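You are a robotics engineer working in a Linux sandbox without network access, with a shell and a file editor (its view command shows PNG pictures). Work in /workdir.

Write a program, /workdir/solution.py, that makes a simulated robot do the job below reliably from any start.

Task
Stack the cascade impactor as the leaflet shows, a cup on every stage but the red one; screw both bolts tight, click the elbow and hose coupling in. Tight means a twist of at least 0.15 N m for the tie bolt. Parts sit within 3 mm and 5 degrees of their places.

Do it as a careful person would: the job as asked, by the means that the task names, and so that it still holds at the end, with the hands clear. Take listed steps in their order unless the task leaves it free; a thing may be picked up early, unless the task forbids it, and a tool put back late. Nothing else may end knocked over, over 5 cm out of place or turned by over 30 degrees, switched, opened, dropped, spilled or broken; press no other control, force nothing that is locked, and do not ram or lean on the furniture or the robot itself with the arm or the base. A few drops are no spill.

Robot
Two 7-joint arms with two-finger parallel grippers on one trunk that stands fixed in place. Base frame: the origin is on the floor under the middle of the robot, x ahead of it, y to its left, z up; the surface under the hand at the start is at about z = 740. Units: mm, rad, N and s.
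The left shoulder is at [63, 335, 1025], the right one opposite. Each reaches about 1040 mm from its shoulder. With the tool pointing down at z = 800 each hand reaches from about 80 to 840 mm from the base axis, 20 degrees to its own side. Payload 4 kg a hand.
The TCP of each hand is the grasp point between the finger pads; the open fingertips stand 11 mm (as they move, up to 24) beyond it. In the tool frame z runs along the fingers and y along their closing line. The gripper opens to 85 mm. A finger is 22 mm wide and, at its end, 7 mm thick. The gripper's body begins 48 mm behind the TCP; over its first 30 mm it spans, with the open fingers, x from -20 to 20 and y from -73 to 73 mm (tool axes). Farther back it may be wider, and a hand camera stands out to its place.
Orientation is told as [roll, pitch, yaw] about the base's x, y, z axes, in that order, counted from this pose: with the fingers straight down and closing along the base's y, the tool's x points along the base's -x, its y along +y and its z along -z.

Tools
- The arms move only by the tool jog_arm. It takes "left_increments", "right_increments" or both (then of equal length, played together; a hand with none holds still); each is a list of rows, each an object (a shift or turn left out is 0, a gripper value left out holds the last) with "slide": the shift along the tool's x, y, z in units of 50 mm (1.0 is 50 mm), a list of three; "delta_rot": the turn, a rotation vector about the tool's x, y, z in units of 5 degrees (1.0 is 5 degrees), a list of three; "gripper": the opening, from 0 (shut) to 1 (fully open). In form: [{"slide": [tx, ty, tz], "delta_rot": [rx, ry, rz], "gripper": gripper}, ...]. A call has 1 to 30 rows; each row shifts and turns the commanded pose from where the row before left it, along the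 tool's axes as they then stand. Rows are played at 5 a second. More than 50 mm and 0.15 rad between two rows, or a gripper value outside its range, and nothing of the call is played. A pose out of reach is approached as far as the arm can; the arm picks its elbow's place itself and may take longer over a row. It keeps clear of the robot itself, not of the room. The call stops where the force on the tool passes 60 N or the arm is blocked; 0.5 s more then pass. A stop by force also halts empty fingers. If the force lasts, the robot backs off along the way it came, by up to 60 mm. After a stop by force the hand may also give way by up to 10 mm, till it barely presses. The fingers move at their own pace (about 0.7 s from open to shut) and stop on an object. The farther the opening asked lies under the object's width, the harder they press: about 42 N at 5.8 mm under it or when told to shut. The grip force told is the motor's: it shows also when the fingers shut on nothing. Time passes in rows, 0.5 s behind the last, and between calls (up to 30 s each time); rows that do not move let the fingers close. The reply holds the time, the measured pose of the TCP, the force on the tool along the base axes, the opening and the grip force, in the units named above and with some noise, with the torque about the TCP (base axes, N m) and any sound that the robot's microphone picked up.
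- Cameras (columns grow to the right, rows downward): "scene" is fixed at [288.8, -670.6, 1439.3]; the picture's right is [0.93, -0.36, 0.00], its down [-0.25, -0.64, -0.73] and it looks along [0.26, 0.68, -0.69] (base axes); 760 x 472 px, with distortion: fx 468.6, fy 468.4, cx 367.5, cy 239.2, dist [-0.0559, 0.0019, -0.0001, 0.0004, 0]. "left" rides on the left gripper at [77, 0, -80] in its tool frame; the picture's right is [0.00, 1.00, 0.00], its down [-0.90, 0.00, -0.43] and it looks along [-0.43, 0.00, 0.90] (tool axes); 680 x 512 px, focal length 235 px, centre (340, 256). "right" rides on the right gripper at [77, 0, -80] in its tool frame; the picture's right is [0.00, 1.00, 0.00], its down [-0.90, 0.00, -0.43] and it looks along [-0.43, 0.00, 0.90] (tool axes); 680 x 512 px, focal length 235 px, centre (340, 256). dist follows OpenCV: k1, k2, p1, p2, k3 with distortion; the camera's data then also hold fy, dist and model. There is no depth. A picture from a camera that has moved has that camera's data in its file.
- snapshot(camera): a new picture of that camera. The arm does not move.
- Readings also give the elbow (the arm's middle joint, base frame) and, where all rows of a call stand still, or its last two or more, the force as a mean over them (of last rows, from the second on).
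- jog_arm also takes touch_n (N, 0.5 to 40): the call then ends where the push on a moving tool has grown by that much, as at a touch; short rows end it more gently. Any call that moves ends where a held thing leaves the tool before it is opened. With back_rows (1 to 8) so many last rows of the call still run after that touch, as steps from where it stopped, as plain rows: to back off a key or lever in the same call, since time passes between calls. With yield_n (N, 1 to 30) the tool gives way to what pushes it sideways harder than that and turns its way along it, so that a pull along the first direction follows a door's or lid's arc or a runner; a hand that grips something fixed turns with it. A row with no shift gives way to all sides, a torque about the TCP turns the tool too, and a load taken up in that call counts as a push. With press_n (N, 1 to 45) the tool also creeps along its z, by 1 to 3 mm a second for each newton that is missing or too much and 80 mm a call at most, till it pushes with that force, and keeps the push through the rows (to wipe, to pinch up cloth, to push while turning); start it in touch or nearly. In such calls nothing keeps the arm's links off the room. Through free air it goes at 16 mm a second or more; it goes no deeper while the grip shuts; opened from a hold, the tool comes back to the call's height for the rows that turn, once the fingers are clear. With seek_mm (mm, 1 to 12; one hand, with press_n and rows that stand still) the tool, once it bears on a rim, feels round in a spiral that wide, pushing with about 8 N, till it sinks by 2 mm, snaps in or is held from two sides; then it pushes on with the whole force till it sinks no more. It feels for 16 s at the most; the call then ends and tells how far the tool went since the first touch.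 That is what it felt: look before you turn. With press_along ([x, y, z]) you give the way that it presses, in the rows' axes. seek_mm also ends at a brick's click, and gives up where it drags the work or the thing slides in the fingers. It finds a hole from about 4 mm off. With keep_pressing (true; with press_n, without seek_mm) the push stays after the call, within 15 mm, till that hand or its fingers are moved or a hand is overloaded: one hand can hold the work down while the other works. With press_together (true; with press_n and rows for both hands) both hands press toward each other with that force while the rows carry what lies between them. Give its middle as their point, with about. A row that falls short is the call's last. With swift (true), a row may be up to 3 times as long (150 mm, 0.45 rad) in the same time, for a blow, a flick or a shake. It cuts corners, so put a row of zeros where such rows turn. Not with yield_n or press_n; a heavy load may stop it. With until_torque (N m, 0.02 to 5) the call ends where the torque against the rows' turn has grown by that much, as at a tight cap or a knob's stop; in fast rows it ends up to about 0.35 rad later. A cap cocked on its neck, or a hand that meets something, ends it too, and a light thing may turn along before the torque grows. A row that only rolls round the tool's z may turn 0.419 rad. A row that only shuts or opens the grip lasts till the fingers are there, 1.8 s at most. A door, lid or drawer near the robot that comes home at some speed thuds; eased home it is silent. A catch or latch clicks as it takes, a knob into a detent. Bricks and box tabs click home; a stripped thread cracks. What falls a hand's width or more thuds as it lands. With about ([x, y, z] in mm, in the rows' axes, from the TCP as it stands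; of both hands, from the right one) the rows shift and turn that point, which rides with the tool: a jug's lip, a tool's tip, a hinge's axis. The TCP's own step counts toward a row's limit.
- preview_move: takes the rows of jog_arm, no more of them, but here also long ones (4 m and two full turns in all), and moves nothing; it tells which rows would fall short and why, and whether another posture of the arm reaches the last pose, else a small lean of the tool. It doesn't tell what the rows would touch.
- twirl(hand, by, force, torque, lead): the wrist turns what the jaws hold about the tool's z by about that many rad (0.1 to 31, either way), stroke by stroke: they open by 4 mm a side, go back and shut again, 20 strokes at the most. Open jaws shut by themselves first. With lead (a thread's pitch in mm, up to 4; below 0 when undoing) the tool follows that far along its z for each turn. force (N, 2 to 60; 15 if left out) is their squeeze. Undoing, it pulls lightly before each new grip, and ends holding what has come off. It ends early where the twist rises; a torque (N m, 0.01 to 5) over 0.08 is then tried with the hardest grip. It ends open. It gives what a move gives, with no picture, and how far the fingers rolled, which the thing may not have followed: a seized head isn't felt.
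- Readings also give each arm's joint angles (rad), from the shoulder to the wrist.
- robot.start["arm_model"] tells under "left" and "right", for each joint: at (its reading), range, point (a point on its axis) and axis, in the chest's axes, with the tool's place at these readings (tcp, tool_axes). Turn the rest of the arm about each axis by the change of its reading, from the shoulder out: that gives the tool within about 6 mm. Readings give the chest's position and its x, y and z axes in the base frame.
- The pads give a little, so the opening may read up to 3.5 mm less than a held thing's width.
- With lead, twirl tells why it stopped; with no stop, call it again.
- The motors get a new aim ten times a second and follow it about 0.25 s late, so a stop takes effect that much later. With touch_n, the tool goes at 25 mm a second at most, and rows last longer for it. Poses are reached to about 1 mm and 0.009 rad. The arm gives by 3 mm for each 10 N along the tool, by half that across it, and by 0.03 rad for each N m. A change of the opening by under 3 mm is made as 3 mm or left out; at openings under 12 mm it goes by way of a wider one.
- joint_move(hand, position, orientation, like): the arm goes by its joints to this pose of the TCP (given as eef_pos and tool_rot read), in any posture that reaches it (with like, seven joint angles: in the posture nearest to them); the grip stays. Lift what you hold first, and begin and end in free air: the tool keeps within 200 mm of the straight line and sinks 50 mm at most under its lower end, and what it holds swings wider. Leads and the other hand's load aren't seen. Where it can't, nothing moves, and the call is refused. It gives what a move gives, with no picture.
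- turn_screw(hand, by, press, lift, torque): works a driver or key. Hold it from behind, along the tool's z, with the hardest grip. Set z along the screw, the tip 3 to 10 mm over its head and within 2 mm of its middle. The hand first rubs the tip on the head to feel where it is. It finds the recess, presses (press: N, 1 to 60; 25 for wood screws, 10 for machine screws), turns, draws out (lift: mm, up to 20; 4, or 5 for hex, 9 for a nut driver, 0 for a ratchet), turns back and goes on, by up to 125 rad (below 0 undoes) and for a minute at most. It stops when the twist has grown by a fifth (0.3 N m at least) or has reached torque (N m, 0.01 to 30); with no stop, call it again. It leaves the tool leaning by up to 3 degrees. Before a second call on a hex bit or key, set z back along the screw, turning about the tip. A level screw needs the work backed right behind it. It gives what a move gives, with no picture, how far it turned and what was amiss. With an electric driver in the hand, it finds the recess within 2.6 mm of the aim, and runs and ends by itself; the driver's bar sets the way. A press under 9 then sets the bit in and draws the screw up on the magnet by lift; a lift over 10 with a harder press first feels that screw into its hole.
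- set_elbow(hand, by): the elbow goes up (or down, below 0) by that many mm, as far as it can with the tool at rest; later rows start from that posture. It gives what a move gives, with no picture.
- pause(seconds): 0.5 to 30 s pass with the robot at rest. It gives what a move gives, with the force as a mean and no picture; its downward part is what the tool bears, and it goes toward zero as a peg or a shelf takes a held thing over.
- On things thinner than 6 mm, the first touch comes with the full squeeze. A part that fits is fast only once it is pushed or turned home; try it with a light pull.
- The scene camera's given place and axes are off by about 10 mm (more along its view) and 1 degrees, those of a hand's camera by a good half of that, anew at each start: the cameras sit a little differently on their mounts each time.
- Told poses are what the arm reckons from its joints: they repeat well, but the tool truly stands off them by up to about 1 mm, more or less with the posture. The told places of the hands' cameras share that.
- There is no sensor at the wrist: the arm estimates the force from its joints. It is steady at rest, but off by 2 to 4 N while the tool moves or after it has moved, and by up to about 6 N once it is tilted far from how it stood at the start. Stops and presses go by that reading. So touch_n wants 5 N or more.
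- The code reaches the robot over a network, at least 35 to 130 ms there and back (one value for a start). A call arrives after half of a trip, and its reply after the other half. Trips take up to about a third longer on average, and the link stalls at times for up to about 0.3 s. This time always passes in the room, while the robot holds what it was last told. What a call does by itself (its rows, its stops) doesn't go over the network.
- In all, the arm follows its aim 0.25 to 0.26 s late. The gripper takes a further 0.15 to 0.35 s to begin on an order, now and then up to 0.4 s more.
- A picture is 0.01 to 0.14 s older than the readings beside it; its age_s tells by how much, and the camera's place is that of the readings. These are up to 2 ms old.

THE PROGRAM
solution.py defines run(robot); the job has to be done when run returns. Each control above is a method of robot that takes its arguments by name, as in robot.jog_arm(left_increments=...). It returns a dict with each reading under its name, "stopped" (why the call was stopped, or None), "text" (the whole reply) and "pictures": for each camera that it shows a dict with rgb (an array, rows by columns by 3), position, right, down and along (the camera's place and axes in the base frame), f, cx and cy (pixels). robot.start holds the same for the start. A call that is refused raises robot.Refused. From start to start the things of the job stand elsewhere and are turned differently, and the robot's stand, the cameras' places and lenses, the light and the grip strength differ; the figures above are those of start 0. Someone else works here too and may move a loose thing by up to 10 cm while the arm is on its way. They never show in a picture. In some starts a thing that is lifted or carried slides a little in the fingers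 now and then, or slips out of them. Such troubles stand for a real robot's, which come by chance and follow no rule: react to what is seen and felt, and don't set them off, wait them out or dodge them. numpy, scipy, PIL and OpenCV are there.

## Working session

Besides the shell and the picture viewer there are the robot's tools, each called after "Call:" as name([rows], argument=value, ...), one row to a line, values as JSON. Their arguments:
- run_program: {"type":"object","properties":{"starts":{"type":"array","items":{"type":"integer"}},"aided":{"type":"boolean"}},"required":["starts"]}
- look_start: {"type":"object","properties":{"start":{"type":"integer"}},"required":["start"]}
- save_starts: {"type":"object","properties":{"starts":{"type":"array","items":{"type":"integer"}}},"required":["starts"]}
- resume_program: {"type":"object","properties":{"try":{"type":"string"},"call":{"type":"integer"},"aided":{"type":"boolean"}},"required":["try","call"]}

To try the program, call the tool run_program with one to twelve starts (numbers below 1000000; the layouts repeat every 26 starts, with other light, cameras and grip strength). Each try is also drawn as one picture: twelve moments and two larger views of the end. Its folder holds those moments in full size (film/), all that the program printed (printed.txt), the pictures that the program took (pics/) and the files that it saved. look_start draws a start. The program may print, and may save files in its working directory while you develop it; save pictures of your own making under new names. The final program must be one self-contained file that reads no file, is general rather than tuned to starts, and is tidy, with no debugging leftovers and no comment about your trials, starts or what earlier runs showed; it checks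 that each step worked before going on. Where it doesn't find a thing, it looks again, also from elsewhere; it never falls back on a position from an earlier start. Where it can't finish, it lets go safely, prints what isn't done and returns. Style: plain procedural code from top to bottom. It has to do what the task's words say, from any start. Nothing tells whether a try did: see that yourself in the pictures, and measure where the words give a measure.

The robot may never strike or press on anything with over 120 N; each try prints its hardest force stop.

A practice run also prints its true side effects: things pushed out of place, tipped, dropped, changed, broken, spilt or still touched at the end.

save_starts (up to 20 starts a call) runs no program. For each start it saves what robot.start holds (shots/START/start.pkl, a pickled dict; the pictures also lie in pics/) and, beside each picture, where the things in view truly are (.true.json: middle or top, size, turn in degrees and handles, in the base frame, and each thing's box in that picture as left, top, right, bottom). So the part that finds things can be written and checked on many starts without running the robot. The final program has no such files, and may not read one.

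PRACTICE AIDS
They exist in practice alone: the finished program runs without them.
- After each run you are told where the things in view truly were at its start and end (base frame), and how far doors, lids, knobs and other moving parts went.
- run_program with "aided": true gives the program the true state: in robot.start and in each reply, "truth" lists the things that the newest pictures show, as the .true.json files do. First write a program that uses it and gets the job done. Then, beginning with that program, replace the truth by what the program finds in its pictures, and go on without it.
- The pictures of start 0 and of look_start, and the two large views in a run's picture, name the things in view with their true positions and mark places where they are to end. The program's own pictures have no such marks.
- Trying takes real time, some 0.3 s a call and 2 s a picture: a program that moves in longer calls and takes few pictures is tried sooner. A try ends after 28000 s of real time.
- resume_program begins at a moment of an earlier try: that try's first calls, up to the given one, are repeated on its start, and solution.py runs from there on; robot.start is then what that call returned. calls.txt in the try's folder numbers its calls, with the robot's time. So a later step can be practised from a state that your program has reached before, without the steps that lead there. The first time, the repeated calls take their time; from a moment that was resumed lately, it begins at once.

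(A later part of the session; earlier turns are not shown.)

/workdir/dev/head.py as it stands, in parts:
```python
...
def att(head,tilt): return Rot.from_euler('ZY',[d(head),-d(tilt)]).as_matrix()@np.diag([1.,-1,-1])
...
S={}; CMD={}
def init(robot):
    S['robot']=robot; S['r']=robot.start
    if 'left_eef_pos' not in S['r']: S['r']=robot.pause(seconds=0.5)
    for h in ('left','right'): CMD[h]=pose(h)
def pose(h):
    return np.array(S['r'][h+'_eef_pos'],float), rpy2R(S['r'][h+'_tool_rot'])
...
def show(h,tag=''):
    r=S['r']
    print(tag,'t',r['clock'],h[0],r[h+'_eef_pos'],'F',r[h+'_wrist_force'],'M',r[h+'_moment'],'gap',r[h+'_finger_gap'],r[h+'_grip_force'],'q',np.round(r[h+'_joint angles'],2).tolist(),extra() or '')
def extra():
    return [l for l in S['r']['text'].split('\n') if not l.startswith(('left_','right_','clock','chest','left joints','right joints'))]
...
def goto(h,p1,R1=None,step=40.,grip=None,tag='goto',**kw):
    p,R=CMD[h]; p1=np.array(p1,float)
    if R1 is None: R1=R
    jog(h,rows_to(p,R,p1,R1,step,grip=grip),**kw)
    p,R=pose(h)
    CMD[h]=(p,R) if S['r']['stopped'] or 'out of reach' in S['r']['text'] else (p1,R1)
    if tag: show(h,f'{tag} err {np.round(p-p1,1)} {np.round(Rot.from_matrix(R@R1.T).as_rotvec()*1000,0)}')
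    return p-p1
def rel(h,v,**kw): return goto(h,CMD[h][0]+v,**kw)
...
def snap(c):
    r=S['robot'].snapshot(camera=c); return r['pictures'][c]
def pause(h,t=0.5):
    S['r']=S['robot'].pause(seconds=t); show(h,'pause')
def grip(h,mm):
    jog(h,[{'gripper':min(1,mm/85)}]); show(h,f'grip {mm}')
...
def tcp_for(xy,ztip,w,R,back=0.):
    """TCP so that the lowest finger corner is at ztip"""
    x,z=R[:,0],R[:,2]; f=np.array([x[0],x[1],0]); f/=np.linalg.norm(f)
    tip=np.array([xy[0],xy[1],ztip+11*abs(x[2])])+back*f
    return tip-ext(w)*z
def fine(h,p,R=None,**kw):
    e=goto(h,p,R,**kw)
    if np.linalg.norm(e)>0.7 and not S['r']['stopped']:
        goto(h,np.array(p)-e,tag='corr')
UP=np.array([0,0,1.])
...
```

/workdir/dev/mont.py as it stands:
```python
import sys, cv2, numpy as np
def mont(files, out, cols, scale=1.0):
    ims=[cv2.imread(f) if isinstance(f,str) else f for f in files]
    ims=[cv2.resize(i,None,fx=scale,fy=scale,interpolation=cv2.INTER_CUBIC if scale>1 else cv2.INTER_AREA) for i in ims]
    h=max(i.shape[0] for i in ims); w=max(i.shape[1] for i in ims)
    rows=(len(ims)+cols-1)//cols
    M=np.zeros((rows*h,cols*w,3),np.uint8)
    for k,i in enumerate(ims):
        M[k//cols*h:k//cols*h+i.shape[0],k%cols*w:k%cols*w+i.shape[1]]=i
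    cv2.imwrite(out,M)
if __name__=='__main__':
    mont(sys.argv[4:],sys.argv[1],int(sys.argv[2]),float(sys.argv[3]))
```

Call:
resume_program(try="008_start0", call=94, aided=true)

```text
start 0: the program ran to its end; ended at 351 s after 204 calls; force stops 0; side effects: none; picture: runs/009_start0/film.png
truly, at the start (base frame, mm): black filter stage middle [802.0, 222.0, 753.0], turned -153.0 degrees; collection cup middle [471.0, -368.0, 746.0], turned -164.0 degrees; purple jet stage middle [684.0, 184.0, 753.0], turned -98.0 degrees; collection cup middle [802.0, -50.0, 746.0], turned 172.0 degrees; blue jet stage middle [632.0, 387.0, 753.0], turned 108.0 degrees; collection cup middle [555.0, -257.0, 746.0], turned 165.0 degrees; green jet stage middle [539.0, 198.0, 753.0], turned 76.0 degrees; collection cup middle [612.0, -385.0, 746.0], turned 117.0 degrees; yellow jet stage middle [525.0, 305.0, 753.0], turned 61.0 degrees; collection cup middle [521.0, -127.0, 746.0], turned -109.0 degrees; orange jet stage middle [546.0, 450.0, 753.0], turned -78.0 degrees; collection cup middle [464.0, -51.0, 746.0], turned -79.0 degrees; red jet stage middle [498.0, 75.0, 753.0], turned -58.0 degrees; inlet cone middle [777.0, 61.0, 769.0], turned 101.0 degrees; tie bolt middle [720.0, -111.0, 838.0], turned -105.0 degrees; tie bolt middle [704.0, -168.0, 838.0], turned -105.0 degrees
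truly, at the end (base frame, mm): black filter stage middle [650.0, 30.0, 782.0], turned -172.0 degrees; purple jet stage middle [651.0, 30.0, 802.0], turned -115.0 degrees; blue jet stage middle [651.0, 29.0, 821.0], turned 92.0 degrees; green jet stage middle [651.0, 28.0, 840.0], turned 59.0 degrees; yellow jet stage middle [651.0, 28.0, 859.0], turned 44.0 degrees; orange jet stage middle [650.0, 28.0, 878.0], turned -95.0 degrees; red jet stage middle [650.0, 28.0, 897.0], turned -75.0 degrees; inlet cone middle [650.0, 28.0, 932.0], turned 90.0 degrees; tie bolt middle [720.0, -111.0, 838.0], turned -105.0 degrees; tie bolt middle [704.0, -168.0, 838.0], turned -105.0 degrees; throat elbow middle [664.0, -272.0, 808.0], turned -105.0 degrees; hose coupling middle [689.0, -222.0, 795.0], turned -105.0 degrees; impactor base middle [650.0, 30.0, 758.0], turned -90.0 degrees; parts holder middle [697.0, -193.0, 762.0], turned -105.0 degrees; leaflet middle [964.0, 45.0, 873.0], turned -89.0 degrees
5] gap 27.9 40.7 q [0.34, 1.06, -0.04, 0.94, 0.04, 0.8, -0.02] 
goto err [-0.   0.1  0.6] [-2.  5. -7.] t 329.4 l [769.6, 63.2, 871.8] F [-0.2, -0.3, -3.0] M [-0.02, -0.28, -0.02] gap 27.9 40.5 q [0.34, 0.99, -0.04, 0.87, 0.04, 0.93, -0.02] 
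goto err [ 0.3 -0.2 -0.6] [-3.  3. -7.] t 331.1 l [769.9, 62.9, 1009.5] F [-1.2, 1.0, -2.6] M [-0.19, -0.39, 0.14] gap 27.9 41.1 q [0.35, 0.94, -0.04, 0.54, 0.04, 1.31, -0.01] 
goto err [-0.1  0.4  0.8] [1. 2. 1.] t 332.8 l [591.3, 63.0, 1010.9] F [-0.5, 0.4, -1.9] M [0.13, -0.32, 0.03] gap 27.9 41.1 q [0.37, 0.48, -0.13, 1.41, 0.04, 0.91, 0.05] 
goto err [0.6 0.2 0. ] [0. 4. 1.] t 333.9 l [643.4, 31.9, 989.1] F [-2.6, -1.1, -2.3] M [0.15, -0.63, 0.2] gap 27.9 40.5 q [0.4, 0.64, -0.11, 1.21, 0.05, 0.96, 0.04] 
touch err [ 1.  -0.4  2.6] [-1.  3.  0.] t 336.3 l [643.8, 31.3, 974.7] F [-2.1, 0.3, 2.4] M [-0.02, -0.17, 0.36] gap 27.9 41.1 q [0.39, 0.65, -0.12, 1.24, 0.05, 0.91, 0.04] 
   off seat [ 1.  -0.4 -0.4]
grip 40 t 338.4 l [643.8, 31.3, 974.8] F [-2.0, 0.0, -0.1] M [0.01, -0.25, 0.37] gap 40.5 0.1 q [0.39, 0.65, -0.11, 1.24, 0.05, 0.92, 0.04] 
goto err [-0.7  0.3 -3.2] [0. 0. 0.] t 339.9 l [643.1, 31.6, 1011.6] F [-1.5, -0.3, -0.4] M [-0.11, -0.43, 0.21] gap 40.5 0.1 q [0.4, 0.62, -0.12, 1.16, 0.05, 1.01, 0.04] 
goto err [-0.4  0.2 -3.2] [-2. -1.  2.] t 340.9 l [617.7, 47.0, 1011.6] F [-1.0, -0.9, 0.6] M [0.1, -0.51, 0.19] gap 40.5 0.1 q [0.38, 0.55, -0.12, 1.29, 0.05, 0.96, 0.04] 
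[('collec', [651.0, 29.0, 834.0], 0, -61.0), ('red je', [650.0, 28.0, 897.0], 0, -75.0), ('inlet ', [650.0, 28.0, 932.0], 0, 90.0)]
goto err [ 1.2 -0.3 -3. ] [-0. -2. -4.] t 343.8 l [501.2, 299.7, 997.0] F [-1.7, -1.3, -2.1] M [0.17, -0.32, 0.08] gap 40.5 0.0 q [0.1, 0.36, 0.04, 1.58, -0.02, 1.2, -0.05] 
elbow [207.9, 321.0, 1419.0] t 344.7 l [501.3, 299.7, 996.9] F [-1.7, -1.4, -2.0] M [0.18, -0.33, 0.07] gap 40.5 0.2 q [0.1, 0.36, 0.04, 1.58, -0.02, 1.2, -0.05] ['left hand out of reach, approached as far as the arm can: row 1']
goto err [-0.5  1.  -0.7] [-3.  9.  5.] t 346.4 r [559.5, -99.0, 1019.3] F [-2.8, 0.2, -1.2] M [0.12, -0.53, 0.03] gap 50.0 0.2 q [0.47, 0.37, 0.09, 1.55, -0.1, 0.89, 0.19] 
goto err [-1.7 -0.6 -1.3] [-1.  6.  3.] t 348.5 r [617.1, 10.4, 983.7] F [-3.3, -1.8, -1.2] M [0.4, -0.54, 0.08] gap 50.0 0.0 q [0.61, 0.58, 0.1, 1.36, -0.07, 0.78, 0.03] 
goto err [-0.9  0.7 -1.2] [0. 8. 0.] t 350.4 r [596.0, -52.6, 971.0] F [-1.7, 1.0, -0.6] M [0.0, -0.3, -0.03] gap 50.0 0.1 q [0.48, 0.45, 0.04, 1.67, -0.12, 0.51, 0.16]
```

```bash
cd /workdir; d=$(ls -d runs/* | tail -1); echo $d; grep  "off seat\|^\[\|reach, app.*joint" $d/printed.txt | cut -c1-260; ls $d/pics | grep png | tr '\n' ' '; tail -2 $d/calls.txt
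```

```text
runs/009_start0
   off seat [ 1.2  0.3 -0.4]
[('blue j', [651.0, 29.0, 821.0], 0, 92.0), ('collec', [651.0, 30.0, 796.0], 0, 174.0), ('collec', [651.0, 29.0, 815.0], 0, -99.0)]
   off seat [0.2 0.8 4.7]
[('blue j', [651.0, 29.0, 821.0], 0, 92.0), ('collec', [651.0, 29.0, 815.0], 0, -99.0), ('collec', [651.0, 31.0, 837.0], 9, -60.0)]
   off seat [ 0.4  0.1 -0.5]
[('green ', [651.0, 31.0, 840.0], 0, 59.0), ('collec', [651.0, 30.0, 815.0], 0, -99.0), ('collec', [651.0, 30.0, 835.0], 0, -61.0)]
   off seat [ 0.8 -0.1  0.1]
[('green ', [651.0, 30.0, 840.0], 0, 59.0), ('collec', [651.0, 30.0, 815.0], 0, -99.0), ('collec', [651.0, 30.0, 835.0], 0, -61.0)]
   off seat [ 0.  -0.1 -0.5]
[('yellow', [651.0, 28.0, 859.0], 0, 44.0), ('collec', [651.0, 29.0, 815.0], 0, -99.0), ('collec', [651.0, 29.0, 835.0], 0, -61.0)]
   off seat [0.8 0.  5.2]
[('yellow', [651.0, 28.0, 859.0], 0, 44.0), ('collec', [651.0, 29.0, 815.0], 0, -99.0), ('collec', [651.0, 29.0, 835.0], 0, -61.0)]
   off seat [ 0.8 -0.1 -0.2]
[('collec', [651.0, 29.0, 815.0], 0, -99.0), ('orange', [651.0, 29.0, 878.0], 0, -95.0), ('collec', [651.0, 29.0, 835.0], 0, -61.0)]
   off seat [-0.3  0.1  0.2]
[('collec', [651.0, 29.0, 815.0], 0, -99.0), ('orange', [651.0, 29.0, 878.0], 0, -95.0), ('collec', [651.0, 29.0, 835.0], 0, -61.0)]
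   off seat [ 0.5 -0.5 -0.6]
[('orange', [650.0, 28.0, 878.0], 0, -95.0), ('collec', [651.0, 29.0, 834.0], 0, -61.0), ('red je', [649.0, 28.0, 897.0], 0, -75.0)]
   off seat [ 1.  -0.4 -0.4]
[('collec', [651.0, 29.0, 834.0], 0, -61.0), ('red je', [650.0, 28.0, 897.0], 0, -75.0), ('inlet ', [650.0, 28.0, 932.0], 0, 90.0)]
113_scene.png 116_left.png 123_left.png 127_left.png 135_left.png 139_right.png 145_right.png 148_right.png 156_right.png 161_left.png 168_left.png 171_left.png 179_left.png 183_right.png 190_right.png 193_right.png 201_right.png 206_left.png 212_left.png 215_left.png 223_left.png 227_right.png 234_right.png 237_right.png 245_right.png 249_left.png 255_left.png 259_left.png 266_left.png 272_left.png 277_left.png 281_left.png 288_left.png 292_left.png 299_left.png 302_left.png 308_left.png 314_left.png 319_left.png 322_left.png 329_left.png 334_right.png 336_right.png 337_scene.png 297 350.5 s snapshot
298 350.6 s snapshot
```

```bash
cd /workdir
python3 - <<'E'
import sys; sys.path.insert(0,'dev')
from mont import *
d='runs/009_start0/pics/'
mont([cv2.imread(d+f'{n}.png')[100:440,170:510] for n in ('314_left','322_left','334_right','336_right')],'view/a.png',4,1.4)
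E
```

```text
(no output)
```

View /workdir/view/a.png

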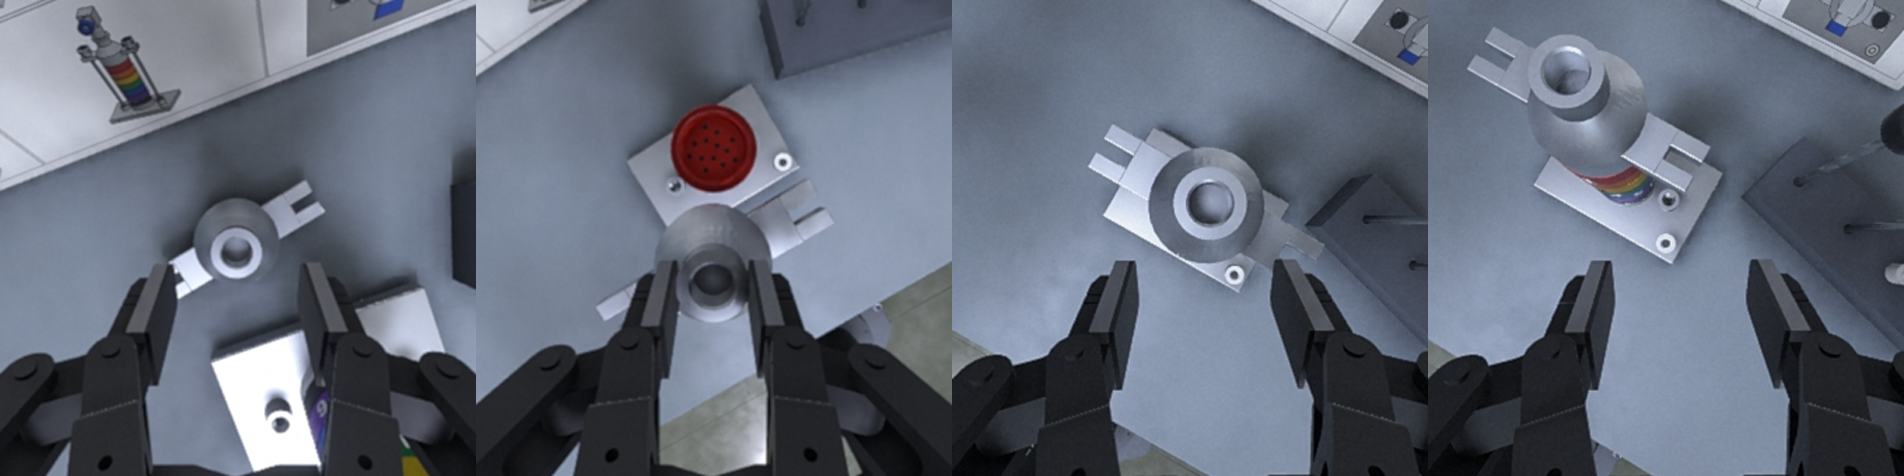

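```bash
cd /workdir; cat dev/head.py > solution.py; cat >> solution.py <<'E'
B=np.array([650.6,29,770.5])
def tr(key):
    print([(t['name'][:6],t['centre'],t['tilt'],t['yaw']) for t in S['r'].get('truth',[]) if any(k in t['name'] for k in key)])
def run(robot):
    init(robot)
    h='right'; R=att(0,0)
    goto(h,(640,-170,985),R)
    p=tcp_for((703.7,-168.9),919.5,24,R)
    goto(h,p+35*UP,R,grip=44); snap(h); fine(h,p+10*UP); rel(h,-10*UP,step=10); grip(h,0)
    off=pose(h)[0]-[703.7,-168.9,745]
    rel(h,46*UP,step=10); snap(h)
    goto(h,off+[650.4,-50,790]); snap(h)
    fine(h,off+[650.4,-42,777]); snap(h)
    rel(h,[0,25,0],step=3,touch_n=6,tag='side'); snap(h); pause(h); tr(['bolt','cone'])
    rel(h,-18*UP,step=2,touch_n=6,tag='touch'); print('tip',pose(h)[0]-off); snap(h); pause(h); tr(['bolt','cone'])
    S['r']=robot.twirl(hand=h,by=6.0,force=15,lead=1.0); show(h,'twirl'); snap(h); pause(h); tr(['bolt','cone'])
    S['r']=robot.twirl(hand=h,by=31,force=15,lead=1.0,torque=0.25); show(h,'twirl'); snap(h); pause(h); tr(['bolt','cone'])
    snap('scene')
E
```

```text
(no output)
```

Call:
resume_program(try="009_start0", call=298, aided=true)

```text
start 0: the program ran to its end; ended at 466 s after 25 calls; force stops 0; side effects: none; picture: runs/010_start0/film.png
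truly, at the start (base frame, mm): black filter stage middle [802.0, 222.0, 753.0], turned -153.0 degrees; collection cup middle [471.0, -368.0, 746.0], turned -164.0 degrees; purple jet stage middle [684.0, 184.0, 753.0], turned -98.0 degrees; collection cup middle [802.0, -50.0, 746.0], turned 172.0 degrees; blue jet stage middle [632.0, 387.0, 753.0], turned 108.0 degrees; collection cup middle [555.0, -257.0, 746.0], turned 165.0 degrees; green jet stage middle [539.0, 198.0, 753.0], turned 76.0 degrees; collection cup middle [612.0, -385.0, 746.0], turned 117.0 degrees; yellow jet stage middle [525.0, 305.0, 753.0], turned 61.0 degrees; collection cup middle [521.0, -127.0, 746.0], turned -109.0 degrees; orange jet stage middle [546.0, 450.0, 753.0], turned -78.0 degrees; collection cup middle [464.0, -51.0, 746.0], turned -79.0 degrees; red jet stage middle [498.0, 75.0, 753.0], turned -58.0 degrees; inlet cone middle [777.0, 61.0, 769.0], turned 101.0 degrees; tie bolt middle [720.0, -111.0, 838.0], turned -105.0 degrees; tie bolt middle [704.0, -168.0, 838.0], turned -105.0 degrees
truly, at the end (base frame, mm): black filter stage middle [650.0, 30.0, 782.0], turned -172.0 degrees; purple jet stage middle [651.0, 30.0, 802.0], turned -115.0 degrees; blue jet stage middle [651.0, 29.0, 821.0], turned 92.0 degrees; green jet stage middle [651.0, 28.0, 840.0], turned 60.0 degrees; yellow jet stage middle [651.0, 28.0, 859.0], turned 44.0 degrees; orange jet stage middle [650.0, 29.0, 878.0], turned -95.0 degrees; collection cup middle [651.0, 29.0, 834.0], turned -61.0 degrees; red jet stage middle [650.0, 29.0, 897.0], turned -74.0 degrees; inlet cone middle [650.0, 30.0, 932.0], turned 90.0 degrees; tie bolt middle [719.0, -111.0, 838.0], turned -105.0 degrees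; tie bolt middle [650.0, -16.0, 858.0], turned 121.0 degrees; throat elbow middle [664.0, -272.0, 808.0], turned -105.0 degrees; hose coupling middle [689.0, -222.0, 795.0], turned -105.0 degrees; impactor base middle [650.0, 30.0, 758.0], turned -90.0 degrees; parts holder middle [697.0, -193.0, 762.0], turned -105.0 degrees; leaflet middle [964.0, 45.0, 873.0], turned -89.0 degrees
4.] t 359.0 r [703.6, -168.9, 989.9] F [-2.8, 2.0, -0.4] M [-0.14, -0.43, -0.11] gap 24.1 42.4 q [0.29, 0.99, 0.24, 0.45, -0.2, 1.71, -0.19] 
goto err [-0.6 -0.6  0.1] [-3. -4.  2.] t 360.5 r [650.1, -50.6, 988.9] F [-1.0, 0.1, -0.4] M [0.13, -0.28, 0.0] gap 24.1 41.6 q [0.5, 0.94, 0.23, 0.56, -0.18, 1.65, -0.38] 
goto err [-0.3  0.  -0.1] [-2. -4.  4.] t 361.6 r [650.4, -42.0, 975.7] F [-2.1, 1.1, -0.7] M [0.08, -0.52, 0.07] gap 24.1 42.4 q [0.51, 0.95, 0.23, 0.58, -0.18, 1.62, -0.39] 
side err [-0.5  0.  -0.2] [-3. -4.  4.] t 364.1 r [650.2, -17.0, 975.6] F [-1.8, 0.5, -0.2] M [-0.07, -0.48, 0.01] gap 24.1 41.7 q [0.54, 1.0, 0.23, 0.46, -0.19, 1.68, -0.43] 
pause t 365.4 r [650.2, -17.0, 975.5] F [-1.7, 0.0, -0.8] M [0.05, -0.47, 0.01] gap 24.1 41.9 q [0.54, 1.0, 0.23, 0.46, -0.19, 1.68, -0.43] 
[('inlet ', [650.0, 29.0, 932.0], 0, 90.0), ('tie bo', [719.0, -111.0, 838.0], 0, -105.0), ('tie bo', [650.0, -17.0, 870.0], 0, -105.0)]
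touch err [-0.5  0.   8.9] [-2. -4.  4.] t 367.5 r [650.2, -17.0, 966.7] F [-1.4, 1.6, 1.3] M [-0.15, -0.27, 0.18] gap 24.1 41.7 q [0.54, 1.0, 0.23, 0.5, -0.19, 1.65, -0.43] ["stopped in row 8 (right hand): the force on the tool changed by as much as was asked; the commanded pose now lies on the row's line, as far along as the tool got"]
tip [649.9 -17.  767.9]
pause t 368.7 r [650.2, -17.0, 966.7] F [-1.4, 1.7, 1.3] M [-0.16, -0.28, 0.18] gap 24.1 41.8 q [0.54, 1.0, 0.23, 0.5, -0.19, 1.65, -0.43] 
[('inlet ', [650.0, 29.0, 932.0], 0, 90.0), ('tie bo', [719.0, -111.0, 838.0], 0, -105.0), ('tie bo', [650.0, -16.0, 861.0], 0, -105.0)]
twirl t 401.0 r [650.4, -16.7, 966.1] F [-0.3, 0.9, -0.3] M [0.02, -0.15, 0.16] gap 36.0 0.0 q [0.51, 0.99, 0.08, 0.52, -0.06, 1.62, -0.19] ['fingers rolled: 6.004', 'strokes: 4']
pause t 402.2 r [650.4, -16.8, 966.1] F [-0.4, 0.9, -0.3] M [0.02, -0.17, 0.17] gap 36.0 0.1 q [0.51, 0.99, 0.08, 0.52, -0.06, 1.62, -0.19] 
[('inlet ', [650.0, 30.0, 932.0], 0, 90.0), ('tie bo', [719.0, -111.0, 838.0], 0, -105.0), ('tie bo', [650.0, -16.0, 860.0], 0, -89.0)]
twirl t 465.1 r [650.7, -16.9, 964.4] F [-1.6, 0.3, -2.0] M [0.04, -0.15, 0.1] gap 36.0 0.0 q [0.57, 1.01, 0.37, 0.49, -0.31, 1.67, -2.74] ['fingers rolled: 15.184', 'strokes: 6']
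pause t 466.3 r [650.7, -16.9, 964.5] F [-1.5, 0.4, -1.9] M [0.04, -0.14, 0.1] gap 36.0 0.1 q [0.57, 1.01, 0.37, 0.49, -0.31, 1.67, -2.74] 
[('inlet ', [650.0, 30.0, 932.0], 0, 90.0), ('tie bo', [719.0, -111.0, 838.0], 0, -105.0), ('tie bo', [650.0, -16.0, 858.0], 0, 121.0)]
```

```bash
cd /workdir
tail -2 runs/010_start0/calls.txt
cat dev/head.py > solution.py; cat >> solution.py <<'E'
def tr(key):
    print([(t['name'][:6],t['centre'],t['tilt'],t['yaw']) for t in S['r'].get('truth',[]) if any(k in t['name'] for k in key)])
def run(robot):
    init(robot)
    h='right'
    for k in range(5):
        S['r']=robot.twirl(hand=h,by=31,force=15,lead=1.0,torque=0.25); show(h,'twirl'); print(S['r']['stopped']); snap(h); pause(h); tr(['bolt','cone','base'])
        if S['r']['stopped'] or 'twist' in ' '.join(extra()): break
    snap('scene')
E
```

```text
322 466.3 s pause
323 466.4 s snapshot
```

Call:
resume_program(try="010_start0", call=323, aided=true)

```text
start 0: the program ran to its end; ended at 605 s after 16 calls; force stops 0; side effects: none; picture: runs/011_start0/film.png
truly, at the start (base frame, mm): black filter stage middle [802.0, 222.0, 753.0], turned -153.0 degrees; collection cup middle [471.0, -368.0, 746.0], turned -164.0 degrees; purple jet stage middle [684.0, 184.0, 753.0], turned -98.0 degrees; collection cup middle [802.0, -50.0, 746.0], turned 172.0 degrees; blue jet stage middle [632.0, 387.0, 753.0], turned 108.0 degrees; collection cup middle [555.0, -257.0, 746.0], turned 165.0 degrees; green jet stage middle [539.0, 198.0, 753.0], turned 76.0 degrees; collection cup middle [612.0, -385.0, 746.0], turned 117.0 degrees; yellow jet stage middle [525.0, 305.0, 753.0], turned 61.0 degrees; collection cup middle [521.0, -127.0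, 746.0], turned -109.0 degrees; orange jet stage middle [546.0, 450.0, 753.0], turned -78.0 degrees; collection cup middle [464.0, -51.0, 746.0], turned -79.0 degrees; red jet stage middle [498.0, 75.0, 753.0], turned -58.0 degrees; inlet cone middle [777.0, 61.0, 769.0], turned 101.0 degrees; tie bolt middle [720.0, -111.0, 838.0], turned -105.0 degrees; tie bolt middle [704.0, -168.0, 838.0], turned -105.0 degrees
truly, at the end (base frame, mm): black filter stage middle [650.0, 30.0, 782.0], turned -172.0 degrees; purple jet stage middle [651.0, 30.0, 802.0], turned -115.0 degrees; blue jet stage middle [651.0, 29.0, 821.0], turned 92.0 degrees; green jet stage middle [651.0, 28.0, 840.0], turned 60.0 degrees; yellow jet stage middle [651.0, 28.0, 859.0], turned 44.0 degrees; orange jet stage middle [650.0, 29.0, 878.0], turned -95.0 degrees; red jet stage middle [650.0, 29.0, 897.0], turned -74.0 degrees; inlet cone middle [650.0, 30.0, 932.0], turned 90.0 degrees; tie bolt middle [719.0, -111.0, 838.0], turned -105.0 degrees; tie bolt middle [650.0, -16.0, 855.0], turned -105.0 degrees; throat elbow middle [664.0, -272.0, 808.0], turned -105.0 degrees; hose coupling middle [689.0, -222.0, 795.0], turned -105.0 degrees; impactor base middle [650.0, 30.0, 758.0], turned -90.0 degrees; parts holder middle [697.0, -193.0, 762.0], turned -105.0 degrees; leaflet middle [964.0, 45.0, 873.0], turned -89.0 degrees
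.0), ('impact', [650.0, 30.0, 758.0], 0, -90.0)]
twirl t 564.3 r [649.7, -17.4, 962.8] F [-1.4, -0.1, 0.2] M [0.15, -0.18, 0.15] gap 36.0 0.1 q [0.46, 1.0, -0.14, 0.51, 0.12, 1.63, 0.59] ['fingers rolled: 0.541', 'strokes: 2', 'stopped: the twist at the wrist rose to the torque asked for']
the twist at the wrist rose to the torque asked for
pause t 565.5 r [649.7, -17.4, 962.8] F [-1.3, 0.0, 0.1] M [0.14, -0.17, 0.15] gap 36.0 0.2 q [0.46, 1.0, -0.14, 0.51, 0.12, 1.63, 0.59] 
[('inlet ', [650.0, 30.0, 932.0], 0, 90.0), ('tie bo', [719.0, -111.0, 838.0], 0, -105.0), ('tie bo', [650.0, -16.0, 855.0], 0, -102.0), ('impact', [650.0, 30.0, 758.0], 0, -90.0)]
twirl t 577.4 r [649.7, -17.3, 963.0] F [-0.7, 2.4, -0.1] M [-0.2, -0.18, 0.15] gap 36.0 0.1 q [0.46, 1.0, -0.12, 0.51, 0.11, 1.64, 0.51] ['fingers rolled: 0.035', 'strokes: 2', 'stopped: the twist at the wrist rose to the torque asked for']
the twist at the wrist rose to the torque asked for
pause t 578.6 r [649.7, -17.3, 962.9] F [-0.7, 2.4, -0.1] M [-0.22, -0.18, 0.16] gap 36.0 0.0 q [0.46, 1.0, -0.12, 0.51, 0.11, 1.64, 0.51] 
[('inlet ', [650.0, 30.0, 932.0], 0, 90.0), ('tie bo', [719.0, -111.0, 838.0], 0, -105.0), ('tie bo', [650.0, -16.0, 855.0], 0, -104.0), ('impact', [650.0, 30.0, 758.0], 0, -90.0)]
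twirl t 590.7 r [649.8, -17.1, 963.1] F [-1.0, 0.3, -1.9] M [0.16, -0.16, 0.14] gap 36.0 0.1 q [0.46, 1.0, -0.12, 0.5, 0.11, 1.64, 0.46] ['fingers rolled: 0.035', 'strokes: 2', 'stopped: the twist at the wrist rose to the torque asked for']
the twist at the wrist rose to the torque asked for
pause t 591.9 r [649.8, -17.1, 963.1] F [-1.1, 0.3, -1.9] M [0.14, -0.18, 0.14] gap 36.0 0.1 q [0.46, 1.0, -0.12, 0.5, 0.11, 1.64, 0.46] 
[('inlet ', [650.0, 30.0, 932.0], 0, 90.0), ('tie bo', [719.0, -111.0, 838.0], 0, -105.0), ('tie bo', [650.0, -16.0, 855.0], 0, -105.0), ('impact', [650.0, 30.0, 758.0], 0, -90.0)]
twirl t 603.6 r [649.7, -17.2, 963.3] F [-1.4, 2.4, -0.7] M [-0.3, -0.23, 0.1] gap 36.0 0.2 q [0.47, 1.01, -0.12, 0.5, 0.11, 1.64, 0.46] ['fingers rolled: 0.0', 'strokes: 2', 'stopped: the twist at the wrist rose to the torque asked for']
the twist at the wrist rose to the torque asked for
pause t 604.8 r [649.7, -17.2, 963.3] F [-1.4, 2.4, -0.7] M [-0.3, -0.23, 0.11] gap 36.0 0.0 q [0.47, 1.01, -0.12, 0.5, 0.11, 1.64, 0.46] 
[('inlet ', [650.0, 30.0, 932.0], 0, 90.0), ('tie bo', [719.0, -111.0, 838.0], 0, -105.0), ('tie bo', [650.0, -16.0, 855.0], 0, -105.0), ('impact', [650.0, 30.0, 758.0], 0, -90.0)]
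```

```bash
cd /workdir; ls runs; head -5 runs/011_start0/printed.txt | cut -c1-330; tail -2 runs/011_start0/calls.txt; ls runs/01[01]_start0/pics | grep png | tr '\n' ' '; python3 - <<'E'
import sys,glob; sys.path.insert(0,'dev')
from mont import *
F=sorted(glob.glob('runs/010_start0/pics/*right.png'))+sorted(glob.glob('runs/011_start0/pics/*right.png'))[-1:]
F=[F[i] for i in (0,1,3,4,5,6,7,-1)]
mont([cv2.imread(f)[120:420,190:490] for f in F],'view/a.png',4,1.55)
E
```

```text
002_start1
004_start0
005_start0
006_start0
007_start0
008_start0
009_start0
010_start0
011_start0
twirl t 540.1 r [650.0, -17.1, 962.6] F [-1.1, 1.0, 0.6] M [-0.01, -0.31, -0.02] gap 36.0 0.1 q [0.56, 1.0, 0.33, 0.51, -0.28, 1.65, -2.75] ['fingers rolled: 15.708', 'strokes: 6']
None
pause t 541.3 r [650.0, -17.1, 962.6] F [-1.1, 1.0, 0.5] M [-0.02, -0.31, -0.03] gap 36.0 0.1 q [0.56, 1.0, 0.33, 0.51, -0.28, 1.65, -2.75] 
[('inlet ', [650.0, 30.0, 932.0], 0, 90.0), ('tie bo', [719.0, -111.0, 838.0], 0, -105.0), ('tie bo', [650.0, -16.0, 855.0], 0, -60.0), ('impact', [650.0, 30.0, 758.0], 0, -90.0)]
twirl t 564.3 r [649.7, -17.4, 962.8] F [-1.4, -0.1, 0.2] M [0.15, -0.18, 0.15] gap 36.0 0.1 q [0.46, 1.0, -0.14, 0.51, 0.12, 1.63, 0.59] ['fingers rolled: 0.541', 'strokes: 2', 'stopped: the twist at the wrist rose to the torque asked for']
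338 604.8 s pause
339 605.0 s snapshot
339_scene.png 342_right.png 347_right.png 349_right.png 351_right.png 353_right.png 356_right.png 360_right.png 364_right.png 366_scene.png 368_scene.png 371_right.png 374_right.png 378_right.png 381_right.png 384_right.png 386_scene.png 
```

View /workdir/view/a.png

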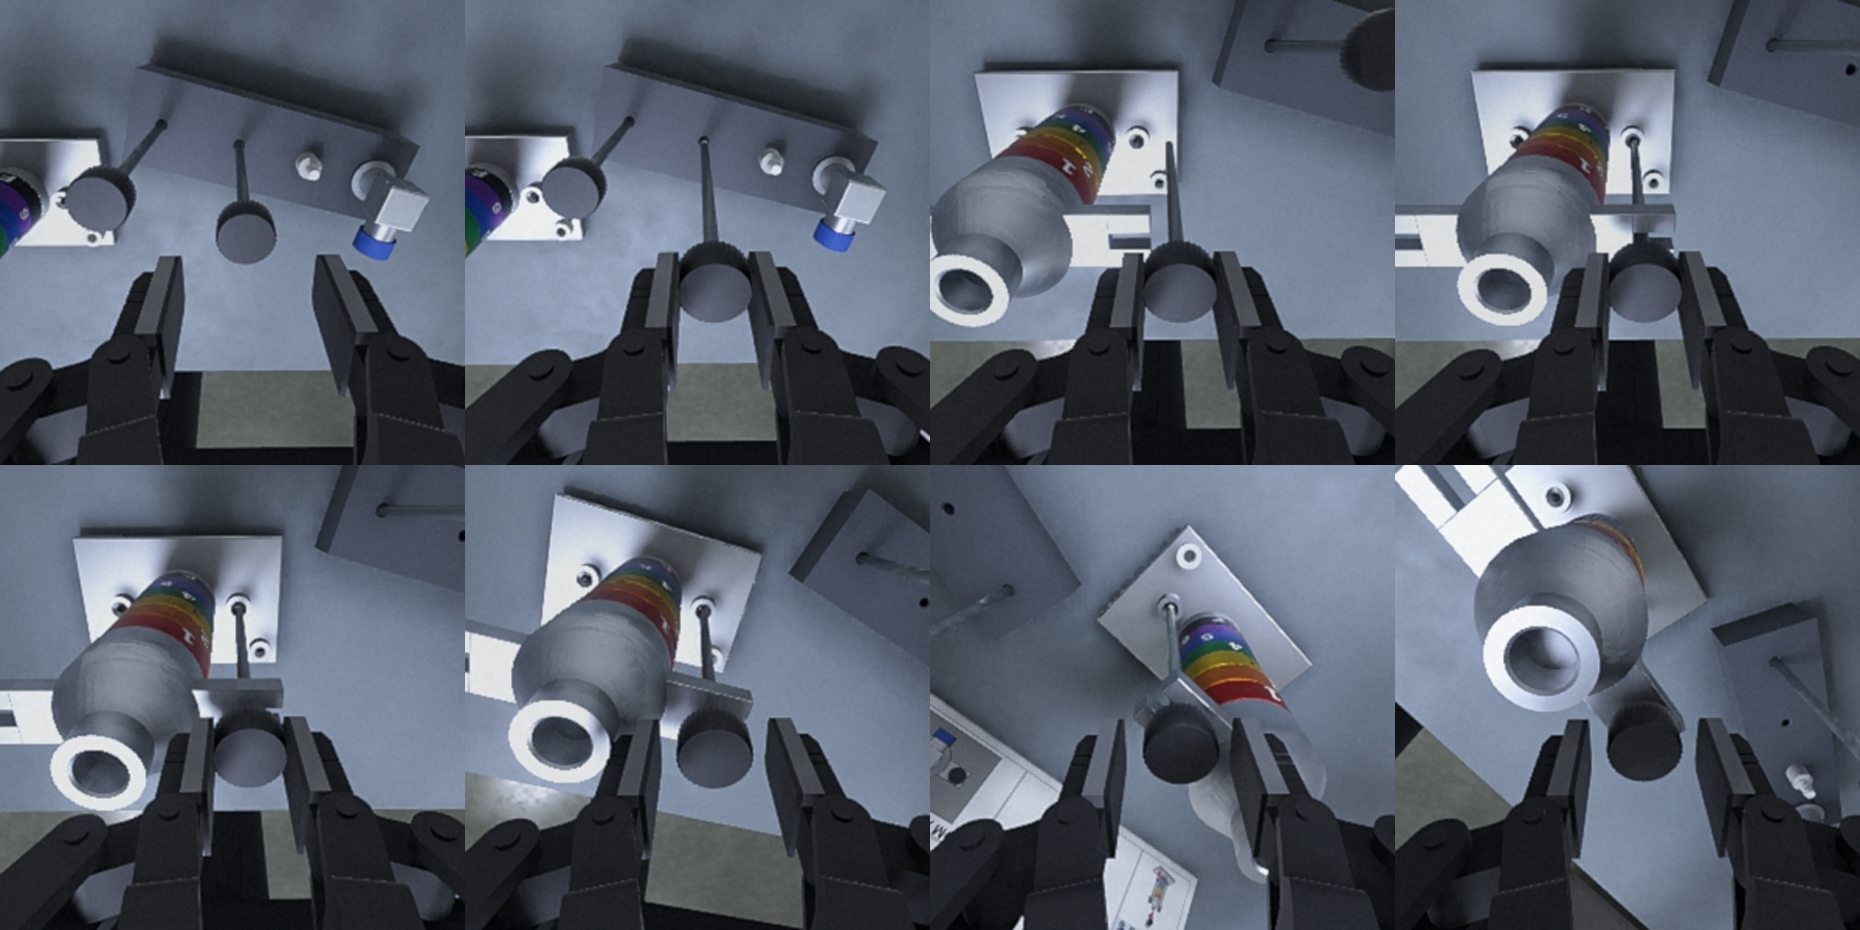

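```bash
cd /workdir
cat dev/head.py > solution.py; cat >> solution.py <<'E'
def tr(key):
    print([(t['name'][:6],t['centre'],t['tilt'],t['yaw']) for t in S['r'].get('truth',[]) if any(k in t['name'] for k in key)])
def run(robot):
    init(robot)
    h='right'; rel(h,35*UP); R=att(0,15)
    goto(h,(700,-111,1000),R)
    p=tcp_for((719.4,-111.3),919,24,R,back=3)
    goto(h,p+35*UP,R,grip=44); snap(h); fine(h,p+10*UP); rel(h,-10*UP,step=10); grip(h,0)
    off=pose(h)[0]-[719.4,-111.3,745]
    rel(h,48*UP,step=10); snap(h)
    goto(h,off+[640,-110,795]); goto(h,off+[570,-60,795]); goto(h,off+[570,105,795]); goto(h,off+[650.4,105,790]); snap(h)
    fine(h,off+[650.4,100,777]); snap(h)
    rel(h,[0,-24.5,0],step=3,touch_n=6,tag='side'); snap(h); pause(h); tr(['bolt','cone'])
    rel(h,-18*UP,step=2,touch_n=6,tag='touch'); print('tip',pose(h)[0]-off); snap(h); pause(h); tr(['bolt','cone'])
    rel(h,[0,2,0]); grip(h,32); snap(h); pause(h,2); tr(['bolt','cone'])
    rel(h,[0,6,0],step=2); snap(h); pause(h,2); tr(['bolt','cone'])
    rel(h,[0,-14,0],step=2); snap(h); pause(h,2); tr(['bolt','cone'])
E
```

```text
(no output)
```

Call:
resume_program(try="011_start0", call=339, aided=true)

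```text
start 0: the program ran to its end; ended at 643 s after 32 calls; force stops 0; side effects: ci bolt0 is still touched; ci cone is still touched; picture: runs/012_start0/film.png
truly, at the start (base frame, mm): black filter stage middle [802.0, 222.0, 753.0], turned -153.0 degrees; collection cup middle [471.0, -368.0, 746.0], turned -164.0 degrees; purple jet stage middle [684.0, 184.0, 753.0], turned -98.0 degrees; collection cup middle [802.0, -50.0, 746.0], turned 172.0 degrees; blue jet stage middle [632.0, 387.0, 753.0], turned 108.0 degrees; collection cup middle [555.0, -257.0, 746.0], turned 165.0 degrees; green jet stage middle [539.0, 198.0, 753.0], turned 76.0 degrees; collection cup middle [612.0, -385.0, 746.0], turned 117.0 degrees; yellow jet stage middle [525.0, 305.0, 753.0], turned 61.0 degrees; collection cup middle [521.0, -127.0, 746.0], turned -109.0 degrees; orange jet stage middle [546.0, 450.0, 753.0], turned -78.0 degrees; collection cup middle [464.0, -51.0, 746.0], turned -79.0 degrees; red jet stage middle [498.0, 75.0, 753.0], turned -58.0 degrees; inlet cone middle [777.0, 61.0, 769.0], turned 101.0 degrees; tie bolt middle [720.0, -111.0, 838.0], turned -105.0 degrees; tie bolt middle [704.0, -168.0, 838.0], turned -105.0 degrees
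truly, at the end (base frame, mm): black filter stage middle [650.0, 30.0, 782.0], turned -172.0 degrees; purple jet stage middle [650.0, 30.0, 802.0], turned -115.0 degrees; blue jet stage middle [651.0, 30.0, 821.0], turned 92.0 degrees; green jet stage middle [651.0, 29.0, 840.0], turned 59.0 degrees; yellow jet stage middle [651.0, 29.0, 859.0], turned 44.0 degrees; orange jet stage middle [650.0, 30.0, 878.0], turned -95.0 degrees; red jet stage middle [650.0, 30.0, 897.0], turned -73.0 degrees; inlet cone middle [650.0, 29.0, 933.0], turned 89.0 degrees; tie bolt middle [650.0, 76.0, 861.0], turned -105.0 degrees; tie bolt middle [650.0, -16.0, 855.0], turned -105.0 degrees; throat elbow middle [664.0, -272.0, 808.0], turned -105.0 degrees; hose coupling middle [689.0, -222.0, 795.0], turned -105.0 degrees; impactor base middle [650.0, 30.0, 758.0], turned -90.0 degrees; parts holder middle [697.0, -193.0, 762.0], turned -105.0 degrees; leaflet middle [964.0, 45.0, 873.0], turned -89.0 degrees
, 76.0, 976.9] F [-1.0, 0.1, -0.2] M [0.11, -0.04, 0.08] gap 24.1 41.8 q [0.7, 0.92, 0.08, 0.65, 0.09, 1.36, -0.66] 
pause t 625.3 r [647.3, 76.1, 976.9] F [-1.0, 0.2, -0.2] M [0.09, -0.04, 0.08] gap 24.1 41.7 q [0.7, 0.92, 0.09, 0.65, 0.09, 1.36, -0.66] 
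[('inlet ', [650.0, 30.0, 932.0], 0, 90.0), ('tie bo', [650.0, 77.0, 870.0], 0, -105.0), ('tie bo', [650.0, -16.0, 855.0], 0, -105.0)]
touch err [-0.3 -0.4  9.3] [-2. -0.  0.] t 627.5 r [647.1, 75.2, 968.2] F [-2.1, 0.4, -0.8] M [0.04, -0.37, 0.17] gap 24.1 41.7 q [0.7, 0.92, 0.09, 0.69, 0.09, 1.33, -0.67] ["stopped in row 8 (right hand): the force on the tool changed by as much as was asked; the commanded pose now lies on the row's line, as far along as the tool got"]
tip [650.1  75.1 768.3]
pause t 628.7 r [647.1, 75.3, 968.2] F [-3.7, -1.4, -0.2] M [0.02, -0.34, 0.18] gap 24.1 41.5 q [0.7, 0.92, 0.09, 0.68, 0.09, 1.33, -0.67] 
[('inlet ', [650.0, 30.0, 932.0], 0, 90.0), ('tie bo', [650.0, 76.0, 861.0], 0, -105.0), ('tie bo', [650.0, -16.0, 855.0], 0, -105.0)]
goto err [ 0.  -1.9  0. ] [-2.  2. -3.] t 629.5 r [647.1, 75.3, 968.2] F [-5.4, -4.8, 0.3] M [0.1, -0.36, 0.19] gap 24.1 42.1 q [0.7, 0.92, 0.09, 0.68, 0.09, 1.34, -0.67] 
grip 32 t 631.2 r [647.1, 75.3, 968.2] F [-2.2, 0.7, -0.6] M [0.04, -0.38, 0.18] gap 32.0 0.1 q [0.7, 0.92, 0.09, 0.69, 0.09, 1.33, -0.67] 
pause t 633.9 r [647.1, 75.2, 968.2] F [-2.3, 0.8, -0.7] M [0.01, -0.38, 0.18] gap 32.0 0.0 q [0.7, 0.92, 0.09, 0.69, 0.09, 1.33, -0.67] 
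[('inlet ', [650.0, 30.0, 932.0], 0, 90.0), ('tie bo', [650.0, 76.0, 861.0], 0, -105.0), ('tie bo', [650.0, -16.0, 855.0], 0, -105.0)]
goto err [ 0.7 -3.3 -0.5] [-8.  4. -6.] t 635.1 r [647.8, 79.9, 967.7] F [-4.6, -6.8, 0.7] M [0.13, -0.38, 0.15] gap 32.6 3.0 q [0.7, 0.94, 0.09, 0.64, 0.1, 1.36, -0.68] 
pause t 637.9 r [647.8, 79.9, 967.7] F [-4.5, -6.9, 0.8] M [0.15, -0.38, 0.16] gap 32.6 3.1 q [0.71, 0.95, 0.09, 0.64, 0.1, 1.36, -0.68] 
[('inlet ', [650.0, 30.0, 932.0], 0, 90.0), ('tie bo', [650.0, 76.0, 861.0], 0, -105.0), ('tie bo', [650.0, -16.0, 855.0], 0, -105.0)]
goto err [-0.6  2.3  0.4] [2. 0. 2.] t 639.9 r [646.5, 71.5, 968.6] F [-2.7, 2.6, -0.8] M [0.03, -0.34, 0.07] gap 31.6 0.0 q [0.7, 0.91, 0.08, 0.71, 0.09, 1.32, -0.66] 
pause t 642.6 r [646.9, 71.4, 968.6] F [-2.7, 3.1, -0.1] M [0.06, -0.31, 0.03] gap 31.6 0.0 q [0.69, 0.91, 0.08, 0.7, 0.09, 1.32, -0.66] 
[('inlet ', [650.0, 29.0, 933.0], 1, 89.0), ('tie bo', [650.0, 76.0, 861.0], 0, -105.0), ('tie bo', [650.0, -16.0, 855.0], 0, -105.0)]
```

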